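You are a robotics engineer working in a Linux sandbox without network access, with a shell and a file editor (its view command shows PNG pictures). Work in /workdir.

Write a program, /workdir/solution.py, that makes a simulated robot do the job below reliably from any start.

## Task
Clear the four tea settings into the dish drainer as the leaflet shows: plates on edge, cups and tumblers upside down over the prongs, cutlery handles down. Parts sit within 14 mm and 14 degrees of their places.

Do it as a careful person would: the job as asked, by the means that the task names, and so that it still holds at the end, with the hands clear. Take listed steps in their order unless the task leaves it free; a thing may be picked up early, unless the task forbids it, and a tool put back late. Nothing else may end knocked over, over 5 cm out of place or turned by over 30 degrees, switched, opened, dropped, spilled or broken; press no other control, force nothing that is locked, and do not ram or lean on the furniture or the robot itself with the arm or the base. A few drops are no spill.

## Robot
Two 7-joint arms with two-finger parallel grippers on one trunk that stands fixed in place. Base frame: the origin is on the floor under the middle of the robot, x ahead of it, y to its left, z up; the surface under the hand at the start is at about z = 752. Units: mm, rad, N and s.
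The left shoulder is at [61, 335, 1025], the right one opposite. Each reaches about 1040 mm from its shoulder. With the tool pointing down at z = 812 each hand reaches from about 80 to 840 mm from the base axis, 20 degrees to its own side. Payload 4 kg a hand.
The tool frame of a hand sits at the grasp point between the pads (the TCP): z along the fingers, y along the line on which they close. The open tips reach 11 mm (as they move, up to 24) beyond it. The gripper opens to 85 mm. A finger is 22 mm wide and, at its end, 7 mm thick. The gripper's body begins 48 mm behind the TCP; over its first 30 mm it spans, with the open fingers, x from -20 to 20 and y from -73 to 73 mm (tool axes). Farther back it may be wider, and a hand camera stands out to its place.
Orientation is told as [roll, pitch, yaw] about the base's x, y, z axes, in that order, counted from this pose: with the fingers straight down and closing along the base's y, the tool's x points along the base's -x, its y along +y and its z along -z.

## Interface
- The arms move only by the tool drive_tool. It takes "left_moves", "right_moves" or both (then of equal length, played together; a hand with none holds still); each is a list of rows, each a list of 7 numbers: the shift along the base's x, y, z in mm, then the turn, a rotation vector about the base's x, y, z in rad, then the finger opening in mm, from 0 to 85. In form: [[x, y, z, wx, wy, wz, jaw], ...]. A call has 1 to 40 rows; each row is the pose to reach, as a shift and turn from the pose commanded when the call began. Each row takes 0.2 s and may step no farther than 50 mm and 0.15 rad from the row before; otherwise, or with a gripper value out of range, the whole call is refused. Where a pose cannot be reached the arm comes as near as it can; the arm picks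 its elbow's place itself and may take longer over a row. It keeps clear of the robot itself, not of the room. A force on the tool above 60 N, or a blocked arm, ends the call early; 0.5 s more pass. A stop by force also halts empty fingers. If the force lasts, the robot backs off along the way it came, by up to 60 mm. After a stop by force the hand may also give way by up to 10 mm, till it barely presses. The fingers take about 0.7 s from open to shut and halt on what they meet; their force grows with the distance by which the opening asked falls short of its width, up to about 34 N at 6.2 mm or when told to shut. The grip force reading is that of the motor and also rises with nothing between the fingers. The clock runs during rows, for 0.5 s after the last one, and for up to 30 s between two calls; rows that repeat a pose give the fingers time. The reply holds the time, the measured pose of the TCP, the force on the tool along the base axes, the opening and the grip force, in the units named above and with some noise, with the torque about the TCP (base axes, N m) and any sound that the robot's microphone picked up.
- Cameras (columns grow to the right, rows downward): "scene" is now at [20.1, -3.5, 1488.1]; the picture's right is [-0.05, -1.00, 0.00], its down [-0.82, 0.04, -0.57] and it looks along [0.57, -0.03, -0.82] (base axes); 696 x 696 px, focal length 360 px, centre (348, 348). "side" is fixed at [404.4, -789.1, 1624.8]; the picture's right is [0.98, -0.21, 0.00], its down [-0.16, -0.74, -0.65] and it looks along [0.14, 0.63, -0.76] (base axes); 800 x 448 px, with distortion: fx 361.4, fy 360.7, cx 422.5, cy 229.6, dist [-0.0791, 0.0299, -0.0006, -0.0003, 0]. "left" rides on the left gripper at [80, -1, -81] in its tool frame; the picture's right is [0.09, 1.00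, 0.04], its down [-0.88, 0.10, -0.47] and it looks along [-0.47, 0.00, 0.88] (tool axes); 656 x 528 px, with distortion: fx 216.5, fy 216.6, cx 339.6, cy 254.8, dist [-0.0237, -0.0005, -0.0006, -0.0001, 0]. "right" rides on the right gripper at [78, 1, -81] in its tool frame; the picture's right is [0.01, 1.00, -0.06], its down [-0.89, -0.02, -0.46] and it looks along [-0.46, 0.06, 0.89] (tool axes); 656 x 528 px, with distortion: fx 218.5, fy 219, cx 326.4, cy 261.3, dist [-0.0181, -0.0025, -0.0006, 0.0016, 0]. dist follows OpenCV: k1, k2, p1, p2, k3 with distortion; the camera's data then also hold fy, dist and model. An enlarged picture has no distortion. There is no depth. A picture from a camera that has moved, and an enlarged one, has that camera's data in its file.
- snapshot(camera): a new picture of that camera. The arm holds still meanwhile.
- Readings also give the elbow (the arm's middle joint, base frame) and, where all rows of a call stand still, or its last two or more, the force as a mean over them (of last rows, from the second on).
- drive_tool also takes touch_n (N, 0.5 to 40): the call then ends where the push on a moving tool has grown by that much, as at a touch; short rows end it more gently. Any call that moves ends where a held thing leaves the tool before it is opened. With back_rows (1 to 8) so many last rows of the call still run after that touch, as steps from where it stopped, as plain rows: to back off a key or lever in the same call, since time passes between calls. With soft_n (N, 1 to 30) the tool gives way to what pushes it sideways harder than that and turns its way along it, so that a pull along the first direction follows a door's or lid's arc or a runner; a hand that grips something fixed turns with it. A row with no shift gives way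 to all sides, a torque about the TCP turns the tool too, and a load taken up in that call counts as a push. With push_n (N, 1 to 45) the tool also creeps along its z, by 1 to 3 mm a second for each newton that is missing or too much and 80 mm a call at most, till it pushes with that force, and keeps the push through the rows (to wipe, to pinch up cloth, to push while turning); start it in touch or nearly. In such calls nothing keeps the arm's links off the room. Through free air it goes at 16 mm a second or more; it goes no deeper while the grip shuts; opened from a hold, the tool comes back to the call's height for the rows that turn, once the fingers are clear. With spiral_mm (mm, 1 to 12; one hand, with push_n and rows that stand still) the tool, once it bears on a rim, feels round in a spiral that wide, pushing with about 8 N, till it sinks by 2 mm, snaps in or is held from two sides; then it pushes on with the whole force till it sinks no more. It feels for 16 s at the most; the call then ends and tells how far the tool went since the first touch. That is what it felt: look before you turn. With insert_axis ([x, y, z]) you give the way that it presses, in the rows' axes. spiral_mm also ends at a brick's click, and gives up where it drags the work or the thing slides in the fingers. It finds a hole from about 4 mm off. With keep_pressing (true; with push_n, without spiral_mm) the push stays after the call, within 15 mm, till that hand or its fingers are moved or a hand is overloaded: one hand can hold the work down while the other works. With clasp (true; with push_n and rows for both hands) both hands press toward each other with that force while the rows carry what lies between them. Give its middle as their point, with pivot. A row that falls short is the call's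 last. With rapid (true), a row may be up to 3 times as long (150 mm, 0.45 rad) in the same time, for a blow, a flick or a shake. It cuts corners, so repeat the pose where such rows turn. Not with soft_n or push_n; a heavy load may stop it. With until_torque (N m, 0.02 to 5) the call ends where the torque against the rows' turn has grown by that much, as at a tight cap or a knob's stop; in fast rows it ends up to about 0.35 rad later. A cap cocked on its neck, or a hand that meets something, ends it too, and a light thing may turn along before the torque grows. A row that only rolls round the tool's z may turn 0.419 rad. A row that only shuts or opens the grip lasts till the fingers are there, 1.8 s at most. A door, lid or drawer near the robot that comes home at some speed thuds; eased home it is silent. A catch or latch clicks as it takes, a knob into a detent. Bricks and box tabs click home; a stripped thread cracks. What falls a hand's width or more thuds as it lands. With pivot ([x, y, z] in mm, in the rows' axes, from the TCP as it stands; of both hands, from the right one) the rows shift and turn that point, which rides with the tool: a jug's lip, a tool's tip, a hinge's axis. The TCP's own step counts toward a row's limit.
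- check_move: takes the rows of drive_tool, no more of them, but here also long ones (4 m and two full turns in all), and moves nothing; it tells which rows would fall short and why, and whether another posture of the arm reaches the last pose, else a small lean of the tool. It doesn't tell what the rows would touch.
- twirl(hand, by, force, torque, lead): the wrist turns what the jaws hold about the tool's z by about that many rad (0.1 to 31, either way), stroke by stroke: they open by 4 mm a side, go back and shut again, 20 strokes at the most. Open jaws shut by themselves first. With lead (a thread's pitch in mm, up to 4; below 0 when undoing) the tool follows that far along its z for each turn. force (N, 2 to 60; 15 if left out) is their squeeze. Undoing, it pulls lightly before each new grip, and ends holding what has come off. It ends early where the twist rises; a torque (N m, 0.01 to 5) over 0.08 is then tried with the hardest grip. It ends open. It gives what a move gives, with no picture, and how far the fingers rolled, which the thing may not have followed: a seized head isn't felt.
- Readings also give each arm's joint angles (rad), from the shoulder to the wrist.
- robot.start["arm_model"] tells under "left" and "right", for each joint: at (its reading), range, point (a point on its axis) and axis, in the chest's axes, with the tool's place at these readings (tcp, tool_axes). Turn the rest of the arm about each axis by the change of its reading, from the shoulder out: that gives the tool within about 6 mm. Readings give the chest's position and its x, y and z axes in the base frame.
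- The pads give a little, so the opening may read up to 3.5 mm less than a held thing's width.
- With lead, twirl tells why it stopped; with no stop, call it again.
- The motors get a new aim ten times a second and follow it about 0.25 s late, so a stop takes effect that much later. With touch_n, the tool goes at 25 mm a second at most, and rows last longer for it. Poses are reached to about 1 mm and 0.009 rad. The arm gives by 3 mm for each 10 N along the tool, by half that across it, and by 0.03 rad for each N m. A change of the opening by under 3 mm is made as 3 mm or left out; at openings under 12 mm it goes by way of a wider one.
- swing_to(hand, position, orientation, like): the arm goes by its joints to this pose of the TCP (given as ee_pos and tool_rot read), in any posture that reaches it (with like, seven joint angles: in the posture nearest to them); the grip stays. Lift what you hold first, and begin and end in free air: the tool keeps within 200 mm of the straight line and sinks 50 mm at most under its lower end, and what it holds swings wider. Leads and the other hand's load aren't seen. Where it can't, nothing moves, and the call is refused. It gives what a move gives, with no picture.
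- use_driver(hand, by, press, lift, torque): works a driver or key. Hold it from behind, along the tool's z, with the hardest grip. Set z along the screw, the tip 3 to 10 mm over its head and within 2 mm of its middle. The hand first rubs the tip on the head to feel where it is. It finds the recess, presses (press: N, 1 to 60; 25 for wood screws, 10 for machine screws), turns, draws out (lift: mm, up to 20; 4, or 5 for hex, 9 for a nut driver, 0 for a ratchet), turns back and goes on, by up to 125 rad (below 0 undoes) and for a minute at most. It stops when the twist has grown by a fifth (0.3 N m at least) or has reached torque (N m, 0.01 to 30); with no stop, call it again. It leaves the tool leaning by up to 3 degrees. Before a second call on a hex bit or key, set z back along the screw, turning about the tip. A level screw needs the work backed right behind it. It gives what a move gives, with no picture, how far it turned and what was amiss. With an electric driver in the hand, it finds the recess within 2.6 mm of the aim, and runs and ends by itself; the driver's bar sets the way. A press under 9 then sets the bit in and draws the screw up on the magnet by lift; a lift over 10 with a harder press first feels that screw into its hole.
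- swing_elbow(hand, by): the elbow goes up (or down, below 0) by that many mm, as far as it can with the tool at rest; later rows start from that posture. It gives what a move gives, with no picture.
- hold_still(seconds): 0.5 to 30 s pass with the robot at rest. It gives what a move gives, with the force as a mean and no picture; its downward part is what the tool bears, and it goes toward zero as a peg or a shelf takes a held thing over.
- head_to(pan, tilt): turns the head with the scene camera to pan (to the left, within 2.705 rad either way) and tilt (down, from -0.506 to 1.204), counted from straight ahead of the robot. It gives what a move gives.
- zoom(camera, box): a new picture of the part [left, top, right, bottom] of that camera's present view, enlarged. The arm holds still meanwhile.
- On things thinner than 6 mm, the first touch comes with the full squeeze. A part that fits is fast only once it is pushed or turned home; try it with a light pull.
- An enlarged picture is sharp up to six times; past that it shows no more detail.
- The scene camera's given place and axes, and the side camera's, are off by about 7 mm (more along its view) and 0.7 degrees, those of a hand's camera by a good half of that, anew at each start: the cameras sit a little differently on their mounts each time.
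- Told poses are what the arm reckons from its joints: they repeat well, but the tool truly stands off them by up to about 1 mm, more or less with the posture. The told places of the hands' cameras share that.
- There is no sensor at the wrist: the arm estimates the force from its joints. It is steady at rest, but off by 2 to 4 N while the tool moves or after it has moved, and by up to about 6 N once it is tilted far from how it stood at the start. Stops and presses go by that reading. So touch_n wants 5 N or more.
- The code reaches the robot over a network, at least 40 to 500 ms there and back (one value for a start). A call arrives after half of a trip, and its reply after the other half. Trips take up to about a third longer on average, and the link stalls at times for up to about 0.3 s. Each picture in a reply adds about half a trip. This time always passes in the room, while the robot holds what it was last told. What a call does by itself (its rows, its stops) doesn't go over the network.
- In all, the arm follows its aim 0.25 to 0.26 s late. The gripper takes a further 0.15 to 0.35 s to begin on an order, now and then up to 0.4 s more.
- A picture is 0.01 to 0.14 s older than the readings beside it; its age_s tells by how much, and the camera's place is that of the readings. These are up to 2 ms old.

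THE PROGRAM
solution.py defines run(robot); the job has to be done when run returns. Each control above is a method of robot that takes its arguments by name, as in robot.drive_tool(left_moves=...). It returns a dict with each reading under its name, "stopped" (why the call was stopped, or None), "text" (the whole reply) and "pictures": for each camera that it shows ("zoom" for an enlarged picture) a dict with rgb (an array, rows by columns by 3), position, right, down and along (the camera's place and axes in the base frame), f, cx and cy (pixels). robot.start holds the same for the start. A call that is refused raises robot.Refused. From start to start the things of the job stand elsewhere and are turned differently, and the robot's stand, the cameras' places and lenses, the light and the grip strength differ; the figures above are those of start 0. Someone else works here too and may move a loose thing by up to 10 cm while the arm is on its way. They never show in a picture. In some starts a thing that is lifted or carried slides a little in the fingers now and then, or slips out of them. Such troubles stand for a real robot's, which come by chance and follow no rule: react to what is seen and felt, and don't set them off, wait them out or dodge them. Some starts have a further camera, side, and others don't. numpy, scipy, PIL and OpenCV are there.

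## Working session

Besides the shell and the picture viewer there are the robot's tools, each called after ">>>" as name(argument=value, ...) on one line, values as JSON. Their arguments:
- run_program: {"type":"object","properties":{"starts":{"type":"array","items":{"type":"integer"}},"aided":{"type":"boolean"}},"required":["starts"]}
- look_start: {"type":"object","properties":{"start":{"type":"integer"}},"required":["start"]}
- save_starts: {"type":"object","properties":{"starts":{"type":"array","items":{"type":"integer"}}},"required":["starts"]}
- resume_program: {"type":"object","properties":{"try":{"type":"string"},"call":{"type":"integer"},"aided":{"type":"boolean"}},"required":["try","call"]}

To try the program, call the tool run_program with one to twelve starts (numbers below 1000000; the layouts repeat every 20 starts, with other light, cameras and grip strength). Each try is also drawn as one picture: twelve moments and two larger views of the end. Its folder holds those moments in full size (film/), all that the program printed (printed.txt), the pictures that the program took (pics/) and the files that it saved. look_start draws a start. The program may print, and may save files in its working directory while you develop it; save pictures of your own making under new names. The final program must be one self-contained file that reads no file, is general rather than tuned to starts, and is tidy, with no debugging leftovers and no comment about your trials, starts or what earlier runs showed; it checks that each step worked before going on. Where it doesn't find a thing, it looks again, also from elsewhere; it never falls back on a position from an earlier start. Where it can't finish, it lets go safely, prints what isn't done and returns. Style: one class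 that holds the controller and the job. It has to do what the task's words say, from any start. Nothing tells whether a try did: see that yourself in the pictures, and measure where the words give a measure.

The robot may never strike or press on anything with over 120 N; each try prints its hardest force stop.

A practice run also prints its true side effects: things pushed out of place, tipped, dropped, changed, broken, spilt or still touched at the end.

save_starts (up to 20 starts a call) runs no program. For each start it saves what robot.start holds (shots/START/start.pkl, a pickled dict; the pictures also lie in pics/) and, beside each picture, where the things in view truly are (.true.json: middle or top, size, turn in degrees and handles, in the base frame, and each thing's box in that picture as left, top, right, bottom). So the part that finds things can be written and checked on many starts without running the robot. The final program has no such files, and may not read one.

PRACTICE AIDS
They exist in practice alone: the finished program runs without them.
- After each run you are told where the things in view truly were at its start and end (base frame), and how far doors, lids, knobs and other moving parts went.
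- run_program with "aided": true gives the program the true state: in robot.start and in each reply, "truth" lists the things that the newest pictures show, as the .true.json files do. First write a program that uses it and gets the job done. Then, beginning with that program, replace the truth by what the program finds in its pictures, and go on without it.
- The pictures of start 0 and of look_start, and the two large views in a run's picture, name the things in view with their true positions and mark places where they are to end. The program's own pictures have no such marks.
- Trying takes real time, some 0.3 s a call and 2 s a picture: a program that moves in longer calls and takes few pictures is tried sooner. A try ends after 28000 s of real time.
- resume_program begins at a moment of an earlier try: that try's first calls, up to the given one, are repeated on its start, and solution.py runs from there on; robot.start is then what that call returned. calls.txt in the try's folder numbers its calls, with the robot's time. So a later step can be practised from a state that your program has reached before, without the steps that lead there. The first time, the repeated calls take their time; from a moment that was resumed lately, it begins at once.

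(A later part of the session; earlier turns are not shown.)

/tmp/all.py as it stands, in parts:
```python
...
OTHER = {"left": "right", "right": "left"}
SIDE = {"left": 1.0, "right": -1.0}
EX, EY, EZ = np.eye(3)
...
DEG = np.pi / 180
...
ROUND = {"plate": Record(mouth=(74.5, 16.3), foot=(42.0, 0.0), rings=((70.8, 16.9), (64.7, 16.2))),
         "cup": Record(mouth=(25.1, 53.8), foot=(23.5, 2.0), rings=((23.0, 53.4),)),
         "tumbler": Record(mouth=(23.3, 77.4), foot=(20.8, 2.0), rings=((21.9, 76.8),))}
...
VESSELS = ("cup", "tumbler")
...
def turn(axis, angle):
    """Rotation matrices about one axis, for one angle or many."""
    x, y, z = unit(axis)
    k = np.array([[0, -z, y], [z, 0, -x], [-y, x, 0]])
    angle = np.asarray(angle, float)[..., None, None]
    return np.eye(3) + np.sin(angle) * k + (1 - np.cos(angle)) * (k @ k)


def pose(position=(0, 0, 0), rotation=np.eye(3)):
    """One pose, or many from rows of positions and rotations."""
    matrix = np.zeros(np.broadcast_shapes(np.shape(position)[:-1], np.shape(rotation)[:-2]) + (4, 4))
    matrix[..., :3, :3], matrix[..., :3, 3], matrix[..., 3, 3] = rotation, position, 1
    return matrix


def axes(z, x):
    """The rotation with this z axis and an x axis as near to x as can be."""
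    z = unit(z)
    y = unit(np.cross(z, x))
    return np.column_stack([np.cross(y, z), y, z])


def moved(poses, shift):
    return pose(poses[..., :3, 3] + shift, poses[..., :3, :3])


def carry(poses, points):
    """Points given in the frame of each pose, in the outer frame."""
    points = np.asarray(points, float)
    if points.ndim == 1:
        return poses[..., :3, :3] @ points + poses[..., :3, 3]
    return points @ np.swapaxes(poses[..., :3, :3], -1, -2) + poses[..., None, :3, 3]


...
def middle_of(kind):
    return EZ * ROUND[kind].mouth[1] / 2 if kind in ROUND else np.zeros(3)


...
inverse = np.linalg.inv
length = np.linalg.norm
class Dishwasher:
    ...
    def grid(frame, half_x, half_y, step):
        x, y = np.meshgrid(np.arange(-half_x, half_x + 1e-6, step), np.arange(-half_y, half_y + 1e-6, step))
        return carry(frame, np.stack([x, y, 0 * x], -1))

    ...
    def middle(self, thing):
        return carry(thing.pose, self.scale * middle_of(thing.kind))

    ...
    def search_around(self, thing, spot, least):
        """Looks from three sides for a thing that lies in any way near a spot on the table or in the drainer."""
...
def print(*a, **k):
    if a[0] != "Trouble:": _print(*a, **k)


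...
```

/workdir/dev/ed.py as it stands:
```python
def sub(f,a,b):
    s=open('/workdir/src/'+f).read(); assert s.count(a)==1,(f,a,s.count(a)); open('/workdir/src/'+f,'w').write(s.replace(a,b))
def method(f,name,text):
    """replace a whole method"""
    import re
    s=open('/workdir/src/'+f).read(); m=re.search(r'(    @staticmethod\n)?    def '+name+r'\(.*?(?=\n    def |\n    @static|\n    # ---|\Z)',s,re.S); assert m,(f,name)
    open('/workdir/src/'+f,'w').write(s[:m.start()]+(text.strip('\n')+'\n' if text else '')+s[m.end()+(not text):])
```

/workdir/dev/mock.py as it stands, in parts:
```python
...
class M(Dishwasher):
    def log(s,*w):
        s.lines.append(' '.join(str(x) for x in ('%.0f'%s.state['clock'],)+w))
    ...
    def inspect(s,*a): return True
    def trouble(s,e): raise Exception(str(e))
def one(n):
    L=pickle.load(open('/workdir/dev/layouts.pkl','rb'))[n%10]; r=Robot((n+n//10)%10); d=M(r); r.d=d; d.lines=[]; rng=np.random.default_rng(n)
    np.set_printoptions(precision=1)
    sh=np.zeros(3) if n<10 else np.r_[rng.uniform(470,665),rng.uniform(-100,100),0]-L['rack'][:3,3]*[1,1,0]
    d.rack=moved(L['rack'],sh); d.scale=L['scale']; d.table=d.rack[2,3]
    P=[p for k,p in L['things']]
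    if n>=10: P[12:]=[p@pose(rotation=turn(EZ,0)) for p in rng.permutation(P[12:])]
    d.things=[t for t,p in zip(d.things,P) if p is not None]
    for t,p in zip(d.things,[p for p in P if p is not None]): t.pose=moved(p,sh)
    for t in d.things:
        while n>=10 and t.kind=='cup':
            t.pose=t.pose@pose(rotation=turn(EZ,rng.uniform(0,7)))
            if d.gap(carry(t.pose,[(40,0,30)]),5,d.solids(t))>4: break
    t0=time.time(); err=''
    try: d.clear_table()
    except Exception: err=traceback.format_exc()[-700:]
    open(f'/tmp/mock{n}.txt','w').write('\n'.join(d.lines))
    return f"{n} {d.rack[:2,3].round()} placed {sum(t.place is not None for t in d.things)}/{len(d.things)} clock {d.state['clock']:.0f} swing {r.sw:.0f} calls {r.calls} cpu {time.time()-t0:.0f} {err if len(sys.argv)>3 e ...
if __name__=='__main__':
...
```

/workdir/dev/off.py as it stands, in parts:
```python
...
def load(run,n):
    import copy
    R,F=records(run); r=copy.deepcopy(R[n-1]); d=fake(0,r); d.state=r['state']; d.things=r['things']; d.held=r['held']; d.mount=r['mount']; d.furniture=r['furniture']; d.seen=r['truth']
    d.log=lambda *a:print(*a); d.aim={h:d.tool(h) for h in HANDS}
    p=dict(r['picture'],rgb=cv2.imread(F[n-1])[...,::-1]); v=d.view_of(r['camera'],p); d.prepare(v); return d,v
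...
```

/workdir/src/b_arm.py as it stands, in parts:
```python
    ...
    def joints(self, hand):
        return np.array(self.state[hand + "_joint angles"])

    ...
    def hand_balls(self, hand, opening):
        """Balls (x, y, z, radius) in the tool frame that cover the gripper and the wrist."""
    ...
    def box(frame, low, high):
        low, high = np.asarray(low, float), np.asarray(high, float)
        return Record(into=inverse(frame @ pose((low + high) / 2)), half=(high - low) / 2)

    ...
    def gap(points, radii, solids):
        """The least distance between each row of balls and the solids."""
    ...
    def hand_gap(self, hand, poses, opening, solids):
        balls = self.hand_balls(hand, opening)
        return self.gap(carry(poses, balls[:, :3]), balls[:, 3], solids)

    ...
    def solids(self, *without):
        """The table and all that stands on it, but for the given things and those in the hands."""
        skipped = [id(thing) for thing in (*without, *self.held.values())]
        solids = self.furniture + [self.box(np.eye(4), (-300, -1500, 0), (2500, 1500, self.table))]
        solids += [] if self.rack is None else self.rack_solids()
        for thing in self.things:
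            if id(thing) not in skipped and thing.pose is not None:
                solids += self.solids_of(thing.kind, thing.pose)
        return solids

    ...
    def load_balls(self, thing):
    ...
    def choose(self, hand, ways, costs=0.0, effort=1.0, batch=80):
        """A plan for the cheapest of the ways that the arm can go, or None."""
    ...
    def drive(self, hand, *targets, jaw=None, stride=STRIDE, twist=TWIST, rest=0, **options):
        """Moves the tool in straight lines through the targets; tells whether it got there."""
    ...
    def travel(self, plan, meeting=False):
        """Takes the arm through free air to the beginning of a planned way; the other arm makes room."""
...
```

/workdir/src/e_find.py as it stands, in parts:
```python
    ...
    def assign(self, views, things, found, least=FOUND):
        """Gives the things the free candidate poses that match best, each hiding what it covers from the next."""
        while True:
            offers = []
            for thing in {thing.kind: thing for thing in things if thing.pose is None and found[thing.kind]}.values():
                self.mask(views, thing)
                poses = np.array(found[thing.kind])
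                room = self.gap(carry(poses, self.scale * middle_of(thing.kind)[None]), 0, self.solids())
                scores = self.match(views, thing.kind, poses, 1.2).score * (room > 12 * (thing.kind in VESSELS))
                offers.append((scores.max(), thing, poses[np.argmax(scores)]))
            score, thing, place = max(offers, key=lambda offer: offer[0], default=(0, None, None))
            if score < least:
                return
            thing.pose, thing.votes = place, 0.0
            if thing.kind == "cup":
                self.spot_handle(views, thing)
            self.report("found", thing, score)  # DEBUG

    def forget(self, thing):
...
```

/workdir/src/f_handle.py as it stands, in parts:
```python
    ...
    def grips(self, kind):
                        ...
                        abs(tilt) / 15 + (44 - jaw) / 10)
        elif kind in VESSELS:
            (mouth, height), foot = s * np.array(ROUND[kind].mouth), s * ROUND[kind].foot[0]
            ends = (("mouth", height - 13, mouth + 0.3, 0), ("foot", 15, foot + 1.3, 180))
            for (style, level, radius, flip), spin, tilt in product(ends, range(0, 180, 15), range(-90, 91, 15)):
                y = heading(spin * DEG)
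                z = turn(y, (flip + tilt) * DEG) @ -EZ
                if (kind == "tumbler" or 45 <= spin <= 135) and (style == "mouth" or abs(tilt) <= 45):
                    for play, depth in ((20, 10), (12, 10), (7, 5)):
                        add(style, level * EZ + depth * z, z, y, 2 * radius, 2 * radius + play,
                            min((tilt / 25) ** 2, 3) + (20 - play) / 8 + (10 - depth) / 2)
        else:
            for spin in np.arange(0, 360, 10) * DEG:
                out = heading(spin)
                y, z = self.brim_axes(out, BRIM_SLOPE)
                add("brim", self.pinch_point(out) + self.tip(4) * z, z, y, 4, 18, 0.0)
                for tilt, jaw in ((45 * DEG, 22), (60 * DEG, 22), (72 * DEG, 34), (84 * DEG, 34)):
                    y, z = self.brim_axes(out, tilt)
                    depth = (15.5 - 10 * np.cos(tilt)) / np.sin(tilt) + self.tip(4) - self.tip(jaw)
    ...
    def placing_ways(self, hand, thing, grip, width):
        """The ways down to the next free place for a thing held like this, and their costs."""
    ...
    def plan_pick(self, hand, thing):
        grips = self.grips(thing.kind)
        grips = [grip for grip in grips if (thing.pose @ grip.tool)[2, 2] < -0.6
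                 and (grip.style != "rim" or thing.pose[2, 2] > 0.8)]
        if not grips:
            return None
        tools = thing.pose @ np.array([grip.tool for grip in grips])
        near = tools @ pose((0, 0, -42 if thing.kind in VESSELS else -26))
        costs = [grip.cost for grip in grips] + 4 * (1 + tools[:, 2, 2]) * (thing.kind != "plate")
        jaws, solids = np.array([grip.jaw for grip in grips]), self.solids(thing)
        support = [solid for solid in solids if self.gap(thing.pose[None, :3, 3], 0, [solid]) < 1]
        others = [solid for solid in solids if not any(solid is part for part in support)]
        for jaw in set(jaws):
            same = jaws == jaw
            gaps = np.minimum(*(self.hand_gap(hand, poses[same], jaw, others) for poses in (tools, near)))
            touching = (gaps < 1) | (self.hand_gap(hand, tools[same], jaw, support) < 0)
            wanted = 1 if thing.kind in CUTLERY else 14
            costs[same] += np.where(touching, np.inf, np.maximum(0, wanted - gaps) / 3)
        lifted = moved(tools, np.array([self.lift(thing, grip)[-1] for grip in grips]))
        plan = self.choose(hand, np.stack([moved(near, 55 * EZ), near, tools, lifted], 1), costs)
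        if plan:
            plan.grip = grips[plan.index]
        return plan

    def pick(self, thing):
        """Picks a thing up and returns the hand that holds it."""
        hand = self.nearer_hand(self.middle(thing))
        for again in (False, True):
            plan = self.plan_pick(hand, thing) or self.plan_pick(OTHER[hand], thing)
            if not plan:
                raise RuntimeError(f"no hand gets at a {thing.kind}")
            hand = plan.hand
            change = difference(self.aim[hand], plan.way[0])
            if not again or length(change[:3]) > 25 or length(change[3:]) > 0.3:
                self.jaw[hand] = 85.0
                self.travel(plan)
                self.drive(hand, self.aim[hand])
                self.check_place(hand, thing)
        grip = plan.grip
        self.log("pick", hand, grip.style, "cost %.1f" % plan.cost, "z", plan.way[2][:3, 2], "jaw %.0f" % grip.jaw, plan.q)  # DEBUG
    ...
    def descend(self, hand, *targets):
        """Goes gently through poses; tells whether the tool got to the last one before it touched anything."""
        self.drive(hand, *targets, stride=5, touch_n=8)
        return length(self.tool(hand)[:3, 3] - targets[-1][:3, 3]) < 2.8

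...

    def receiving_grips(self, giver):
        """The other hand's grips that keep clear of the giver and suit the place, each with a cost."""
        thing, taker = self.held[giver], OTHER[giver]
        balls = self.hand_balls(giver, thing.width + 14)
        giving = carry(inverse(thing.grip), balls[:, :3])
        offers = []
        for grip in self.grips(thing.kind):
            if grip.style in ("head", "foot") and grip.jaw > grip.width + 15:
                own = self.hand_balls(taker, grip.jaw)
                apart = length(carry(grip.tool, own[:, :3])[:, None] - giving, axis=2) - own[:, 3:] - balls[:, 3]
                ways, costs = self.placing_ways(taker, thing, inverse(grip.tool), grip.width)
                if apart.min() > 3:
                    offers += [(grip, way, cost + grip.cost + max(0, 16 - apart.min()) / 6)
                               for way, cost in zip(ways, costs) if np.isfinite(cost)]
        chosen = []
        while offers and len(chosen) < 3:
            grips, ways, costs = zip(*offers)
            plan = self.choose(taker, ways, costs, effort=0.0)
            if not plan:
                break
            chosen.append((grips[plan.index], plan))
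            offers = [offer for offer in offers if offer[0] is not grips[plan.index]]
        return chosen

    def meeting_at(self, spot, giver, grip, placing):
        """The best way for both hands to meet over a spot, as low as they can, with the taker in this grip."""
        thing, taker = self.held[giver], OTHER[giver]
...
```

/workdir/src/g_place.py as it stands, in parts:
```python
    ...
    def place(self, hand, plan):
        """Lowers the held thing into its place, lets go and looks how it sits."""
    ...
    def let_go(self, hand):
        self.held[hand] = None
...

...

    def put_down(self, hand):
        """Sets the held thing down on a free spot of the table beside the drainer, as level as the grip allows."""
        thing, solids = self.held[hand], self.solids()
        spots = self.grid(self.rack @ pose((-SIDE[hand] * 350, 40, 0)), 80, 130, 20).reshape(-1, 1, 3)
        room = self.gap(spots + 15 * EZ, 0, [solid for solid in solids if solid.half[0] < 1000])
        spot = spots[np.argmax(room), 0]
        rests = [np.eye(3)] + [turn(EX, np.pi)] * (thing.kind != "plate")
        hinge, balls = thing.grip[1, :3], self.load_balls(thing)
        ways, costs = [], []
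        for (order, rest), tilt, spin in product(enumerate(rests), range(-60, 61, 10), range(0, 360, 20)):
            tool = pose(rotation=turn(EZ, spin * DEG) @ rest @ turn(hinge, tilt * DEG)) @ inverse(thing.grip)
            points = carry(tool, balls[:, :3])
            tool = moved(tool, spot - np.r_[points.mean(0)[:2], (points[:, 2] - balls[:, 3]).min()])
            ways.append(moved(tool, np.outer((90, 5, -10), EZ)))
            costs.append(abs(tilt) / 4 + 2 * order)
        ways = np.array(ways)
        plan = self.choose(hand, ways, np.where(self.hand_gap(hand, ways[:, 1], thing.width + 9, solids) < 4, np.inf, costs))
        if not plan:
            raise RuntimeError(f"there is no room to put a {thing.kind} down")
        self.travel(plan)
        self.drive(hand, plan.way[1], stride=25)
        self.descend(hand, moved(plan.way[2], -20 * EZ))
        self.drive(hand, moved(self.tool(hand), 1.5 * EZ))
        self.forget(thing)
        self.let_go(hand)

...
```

```bash
cd /workdir/dev; python3 - <<'E'
from ed import *
sub('f_handle.py','((20, 10), (12, 10), (7, 5)):','((20, 10), (20, 5), (12, 10), (7, 5)):')
sub('f_handle.py','(20 - play) / 8 + (10 - depth) / 2)','(20 - play) / 8 + (10 - depth) / 3)')
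sub('f_handle.py','''        lifted = moved(tools,''','''        if thing.kind == "cup":
            placing = self.placing_ways(hand, thing, inverse(tools) @ thing.pose, grips[0].width)[1]
            costs += np.minimum(placing, 6) * [grip.style == "foot" for grip in grips]
        lifted = moved(tools,''')
method('f_handle.py','receiving_grips','''
    def receiving_grips(self, giver):
        """Up to three grips for the other hand that keep clear of the giver, each with its plan for the place."""
        thing, taker = self.held[giver], OTHER[giver]
        balls = self.hand_balls(giver, thing.width + 14)
        giving = carry(inverse(thing.grip), balls[:, :3])
        clear, offers, chosen = [], [], []
        for grip in self.grips(thing.kind):
            if grip.style in ("head", "foot") and grip.jaw > grip.width + 15:
                own = self.hand_balls(taker, grip.jaw)
                apart = length(carry(grip.tool, own[:, :3])[:, None] - giving, axis=2) - own[:, 3:] - balls[:, 3]
                grip.cost += max(0, 16 - apart.min()) / 6
                clear += [grip] * bool(apart.min() > 3)
        clear = sorted(clear, key=lambda grip: grip.cost)[:160]
        for grip in clear:
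            ways, costs = self.placing_ways(taker, thing, inverse(grip.tool), grip.width)
            offers += [(grip, way, cost + grip.cost) for way, cost in zip(ways, costs) if np.isfinite(cost)]
        while offers and len(chosen) < 3:
            grips, ways, costs = zip(*offers)
            plan = self.choose(taker, ways, costs, effort=0.0)
            if not plan:
                break
            chosen.append((grips[plan.index], plan))
            offers = [offer for offer in offers if offer[0] is not grips[plan.index]]
        return chosen or [(grip, Record(cost=0.0, q=self.joints(taker))) for grip in clear[:3]]
''')
method('g_place.py','put_down','''
    def plan_rest(self, hand, side):
        """Plans to set the held thing on the freest spot on one side of the drainer, as level as the grip allows."""
        thing, solids = self.held[hand], self.solids()
        centre = self.rack @ pose((-side * 350, 20, 0))
        spots = self.grid(centre, 60, 120, 20).reshape(-1, 3)
        room = self.gap(spots[:, None] + 15 * EZ, 0, solids[1:])
        spot = spots[np.argmax(np.minimum(room, 100) - 0.1 * length(spots - centre[:3, 3], axis=1))]
        rests = [np.eye(3)] + [turn(EX, np.pi)] * (thing.kind != "plate")
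        hinge, balls = thing.grip[1, :3], self.load_balls(thing)
        ways, costs = [], []
        for rest, tilt, spin in product(rests, range(-60, 61, 10), range(0, 360, 20)):
            tool = pose(rotation=turn(EZ, spin * DEG) @ rest @ turn(hinge, tilt * DEG)) @ inverse(thing.grip)
            points = carry(tool, balls[:, :3])
            tool = moved(tool, spot - np.r_[points.mean(0)[:2], (points[:, 2] - balls[:, 3]).min()])
            ways.append(moved(tool, np.outer((90, 5, -10), EZ)))
            costs.append(abs(tilt) / 4 - rest[2, 2])
        free = self.hand_gap(hand, np.array(ways)[:, 1], thing.width + 9, solids) > 4
        return self.choose(hand, ways, np.where(free, costs, np.inf))

    def put_down(self, hand):
        """Sets the held thing on the table; a cup or tumbler by choice on the side of the prongs."""
        thing = self.held[hand]
        plan = (thing.kind in VESSELS and self.plan_rest(hand, SIDE["right"])) or self.plan_rest(hand, SIDE[hand])
        if not plan:
            raise RuntimeError(f"there is no room to put a {thing.kind} down")
        self.log("put down", hand, thing.kind)  # DEBUG
        self.travel(plan)
        self.drive(hand, plan.way[1], stride=25)
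        self.descend(hand, moved(plan.way[2], -20 * EZ))
        self.drive(hand, moved(self.tool(hand), 1.5 * EZ))
        self.forget(thing)
        self.let_go(hand)
''')
sub('b_arm.py','''        solids = self.furniture + [self.box(np.eye(4), (-300, -1500, 0), (2500, 1500, self.table))]''','''        solids = [self.box(np.eye(4), (-300, -1500, 0), (2500, 1500, self.table))] + self.furniture''')
sub('b_arm.py','"""The table and all that stands on it,','"""The table, then all that stands on it,')
sub('g_place.py','''        if not plan:
            raise RuntimeError(f"the place for a {thing.kind} is out of reach")''','''        if not plan:
            self.put_down(hand)
            raise RuntimeError(f"the {hand} hand does not reach the place for a {thing.kind}")''')
E
python3 - <<'E'
s=open('mock.py').read()
s=s.replace("    def trouble(s,e): raise Exception(str(e))","""    def trouble(s,e):
        s.tr=getattr(s,'tr',[])+[str(e)]
        if len(s.tr)>6: raise Exception(str(e))
    def forget(s,t):
        z=np.sign(t.pose[2,2])*EZ; c=s.middle(t); c[2]=s.table+(s.scale*middle_of(t.kind)[2] if t.kind in ROUND else 6.5)
        t.pose=pose(c,axes(z,t.pose[:3,0]))@pose(-s.scale*middle_of(t.kind)); t.last=c""").replace("cpu {time.time()-t0:.0f}","cpu {time.time()-t0:.0f} {getattr(d,'tr','')}").replace("[-700:]","[-400:]")
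open('mock.py','w').write(s)
E
export OMP_NUM_THREADS=1 OPENBLAS_NUM_THREADS=1; time python3 -W ignore mock.py 7 9 1 | grep -v "^All"
cat > t17.py <<'E'
# smoke test of the search on old two-view data
from off import *
for run,ns,kind in (('019_start22',(53,52),'spoon'),('019_start24',(104,105),'fork'),('019_start27',(168,169),'cup')):
    d,_=load(run,max(ns)); V=[load(run,n)[1] for n in sorted(ns)]; it=iter(V+V[1:]); d.look_from_above=lambda *a:next(it); d.nview=0
    t=next(t for t in d.things if t.kind==kind and t.pose is None); t0=time.time()
    d.search_around(t,t.last if kind!='cup' else np.array([570,400,0.]),.48); print(time.time()-t0)
E
python3 -W ignore t17.py | cut -c1-130
```

```text
7 [657. -59.] placed 20/20 clock 974 swing 85 calls 463 cpu 62  
8 [589.  90.] placed 20/20 clock 942 swing 84 calls 459 cpu 59  
SEARCH spoon 3 0 [504.02 -48.28 745.78]
  v0 found spoon 0.60 [ 562. -170.  785.] y-5 t39
14.588588953018188
SEARCH fork 4 0 [545.54 136.54 749.96]
15.769449949264526
SEARCH cup 15 0 [570.   400.   755.82]
  v0 refit tumbler 0.66 [528. 396. 794.] y0 t0 d [ 0.43 -1.52  0.    0.    0.   -0.  ]
  v0 found cup 0.64 [576. 437. 787.] y-134 t88 | err [-10.16  -9.97  11.94] y44 t89  
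9.542244672775269
real	1m2.157s
user	2m0.409s
sys	0m0.212s
```

```bash
cd /workdir; ls; wc -l src/*.py dev/debug.py dev/drops.py; cat build.sh
```

```text
build.sh
dev
pics
runs
shots
solution.py
src
start0
   166 src/a_head.py
   405 src/b_arm.py
   201 src/c_see.py
   186 src/d_match.py
   235 src/e_find.py
   301 src/f_handle.py
   205 src/g_place.py
    47 dev/debug.py
    46 dev/drops.py
  1792 total
cd /workdir; cat src/[a-y]_*.py dev/debug.py > solution.py; python3 -c "import solution"
```

```bash
cd /workdir; cat src/a_head.py
```

```text
"""Clears four tea settings into the dish drainer with two arms.

Lengths are in mm and angles in rad; poses are 4 x 4 matrices in the base frame.
Sizes of the crockery and the drainer are nominal and are multiplied by the scale
measured on the cutlery block. The drainer's own frame lies on the table under its
middle, with u to the right, v away from the robot and z up.
"""
from itertools import product
from types import SimpleNamespace as Record

import cv2
import numpy as np
from scipy import ndimage
from scipy.optimize import least_squares
from scipy.spatial.transform import Rotation

HANDS = ("left", "right")
OTHER = {"left": "right", "right": "left"}
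SIDE = {"left": 1.0, "right": -1.0}
EX, EY, EZ = np.eye(3)
DOWN = np.diag([-1.0, 1.0, -1.0])
DEG = np.pi / 180
STRIDE, TWIST = 45.0, 0.13

ROUGH_TABLE = 752.0
HOLE_U = (-177.0, -133.0, -89.0, -45.0)
HOLE_V = {"fork": -61.1, "spoon": -108.9}
HOLE_RADIUS, HOLE_TOP, HOLE_FLOOR = 8.6, 67.7, 10.0
TRAY = np.array([(-210.0, -143.0, 0.0), (210.0, 143.0, 3.0)])
BLOCK = np.array([(-197.0, -128.0, 0.0), (-26.0, -42.0, HOLE_TOP)])
SLOT_U = (-174.0, -126.4, -78.6, -31.0)
SLOT_V, SLOT_Z, PEG_TOP = 53.2, 90.0, 95.6
PRONG_U = {"tumbler": 48.0, "cup": 138.6}
PRONG_TOP = {"tumbler": 57.0, "cup": 44.0}
PRONG_V = (100.5, 34.0, -33.0, -100.0)
RACK_FLOOR = 10.0

# Crockery: origin under the foot, z to the mouth, x to the handle; circles are (radius, z).
ROUND = {"plate": Record(mouth=(74.5, 16.3), foot=(42.0, 0.0), rings=((70.8, 16.9), (64.7, 16.2))),
         "cup": Record(mouth=(25.1, 53.8), foot=(23.5, 2.0), rings=((23.0, 53.4),)),
         "tumbler": Record(mouth=(23.3, 77.4), foot=(20.8, 2.0), rings=((21.9, 76.8),))}
HANDLE = np.array([(26, 0, 42.7), (30, 0, 42.9), (34.5, 0, 43), (38.5, 0, 41.3), (40.5, 0, 37), (40.5, 0, 31),
                   (40.5, 0, 26), (38.5, 0, 21), (33.5, 0, 17.8), (29.5, 0, 16.8), (25.5, 0, 15.8)])
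# A ring that shows white from above and blue from beneath: radius, both heights, least sine of the view's slope.
WHITE_RING = {"plate": (67.7, 16.5, 13.5, 0.5), "cup": (13.0, 53.8, 0.0, 0.35)}
BRIM_SLOPE = 16.5 * DEG
VESSELS = ("cup", "tumbler")

# Cutlery: origin in the middle, x to the head, z to the hollow side; rows are (x, half width, z).
CUTLERY = {"fork": np.array([(-67.3, 0, -4.9), (-66, 2.7, -5), (-63, 3.9, -5.2), (-54, 3.8, -5.7), (-42, 3.4, -4.8),
                             (-29, 2.8, -3.1), (-4, 1.9, -0.6), (8, 1.9, 0.1), (12, 2.8, 0), (20, 6.3, -0.8),
                             (26, 8, -2.6), (33, 8.6, -5.2), (41, 8.5, -6.2), (48, 8.3, -4.8), (58, 7.9, 0.6),
                             (67.2, 7.2, 7), (67.3, 0, 7)]),
           "spoon": np.array([(-59.2, 0, -5), (-58.2, 2.6, -5.1), (-55.7, 3.7, -5.4), (-46, 3.6, -5.5), (-26, 2.9, -2.7),
                              (-2, 2, 2.8), (13, 1.8, 5.6), (19.7, 2.6, 5.1), (24.3, 7, 4), (30.3, 10.8, 3.4),
                              (38.3, 12.1, 3.2), (46.3, 10.9, 3.5), (53.3, 7.8, 4.1), (57.8, 3.6, 4.7), (59.2, 0, 4.8)])}
# The back of the spoon's bowl is what this map makes of the unit sphere below z = -0.6.
BOWL = np.array([(23.8, 0, 0, 40.3), (0, 14.8, 0, 0), (0.3, 0, 19.5, 15.3), (0, 0, 0, 1)])
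HEIGHT_ON_PLATE = {"fork": 21.3, "spoon": 19.7}
HEIGHT_ASTRAY = 15.0
OFFSET_IN_HOLE, LEAN_IN_HOLE, PLAY_IN_HOLE = 3.3, 3.5 * DEG, {"fork": 5.0, "spoon": 0.6}

LEAFLET_STEPS = (("spoon", "fork"), ("plate",), ("cup", "tumbler"))
KINDS = sum(LEAFLET_STEPS, ())
SEATED_MM, SEATED_RAD = 12.0, 12.5 * DEG
# Pictures tell the roll of a slim, shiny piece only roughly, so it counts for less.
ROLL_TRUST = {"fork": 0.6, "spoon": 0.4}
FOUND, SURE, CERTAIN = 0.36, 0.48, 0.65
SIGHTS = ((0.0, -0.5), (0.55, 0.0), (-0.55, 0.0))
TRIES = 15


def unit(v):
    v = np.asarray(v, float)
    return v / np.maximum(np.linalg.norm(v, axis=-1, keepdims=True), 1e-9)


def turn(axis, angle):
    """Rotation matrices about one axis, for one angle or many."""
    x, y, z = unit(axis)
    k = np.array([[0, -z, y], [z, 0, -x], [-y, x, 0]])
    angle = np.asarray(angle, float)[..., None, None]
    return np.eye(3) + np.sin(angle) * k + (1 - np.cos(angle)) * (k @ k)


def pose(position=(0, 0, 0), rotation=np.eye(3)):
    """One pose, or many from rows of positions and rotations."""
    matrix = np.zeros(np.broadcast_shapes(np.shape(position)[:-1], np.shape(rotation)[:-2]) + (4, 4))
    matrix[..., :3, :3], matrix[..., :3, 3], matrix[..., 3, 3] = rotation, position, 1
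    return matrix


def axes(z, x):
    """The rotation with this z axis and an x axis as near to x as can be."""
    z = unit(z)
    y = unit(np.cross(z, x))
    return np.column_stack([np.cross(y, z), y, z])


def moved(poses, shift):
    return pose(poses[..., :3, 3] + shift, poses[..., :3, :3])


def carry(poses, points):
    """Points given in the frame of each pose, in the outer frame."""
    points = np.asarray(points, float)
    if points.ndim == 1:
        return poses[..., :3, :3] @ points + poses[..., :3, 3]
    return points @ np.swapaxes(poses[..., :3, :3], -1, -2) + poses[..., None, :3, 3]


def difference(start, end):
    """The shift and the rotation vector that lead from one pose to the other."""
    twist = Rotation.from_matrix(end[:3, :3] @ start[:3, :3].T).as_rotvec()
    return np.r_[end[:3, 3] - start[:3, 3], twist]


def nudged(start, change):
    """The inverse of difference."""
    rotation = Rotation.from_rotvec(change[..., 3:]).as_matrix()
    return pose(start[..., :3, 3] + change[..., :3], rotation @ start[..., :3, :3])


def heading(angle):
    return np.stack([np.cos(angle), np.sin(angle), np.zeros_like(angle)], -1)


def middle_of(kind):
    return EZ * ROUND[kind].mouth[1] / 2 if kind in ROUND else np.zeros(3)


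def edge_of(kind):
    """Points along one edge of a piece of cutlery."""
    rows = CUTLERY[kind]
    x = np.union1d(rows[:, 0], np.arange(-50.0, 56, 10))
    return np.stack([x, np.interp(x, rows[:, 0], rows[:, 1]), np.interp(x, rows[:, 0], rows[:, 2])], 1)


inverse = np.linalg.inv
length = np.linalg.norm


class Dishwasher:
    """The controller of both arms and the job that they do."""

    def __init__(self, robot):
        self.robot = robot
        self.state = dict(robot.start)
        self.aim = {hand: self.tool(hand) for hand in HANDS}
        self.jaw = {hand: min(85.0, self.state[hand + "_opening"]) for hand in HANDS}
        self.held = {hand: None for hand in HANDS}
        self.arm = {hand: self.read_arm(hand) for hand in HANDS}
        self.mount = {hand: inverse(self.tool(hand)) @ self.told_pose(robot.start["pictures"][hand])
                      for hand in HANDS}
        self.lens = dict(robot.start["pictures"])
        self.camera_error = {name: np.eye(4) for name in ("scene",) + HANDS}
        self.rack = None
        self.scale = 1.0
        self.table = ROUGH_TABLE
        self.grey = {}
        self.things = [Record(kind=kind, pose=None, last=None, grip=None, width=0.0, place=None, votes=0.0, tries=0)
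                       for kind in KINDS for _ in range(4)]
        self.furniture = []
        self.variety = 0.0
        self.random = np.random.default_rng(0)
```

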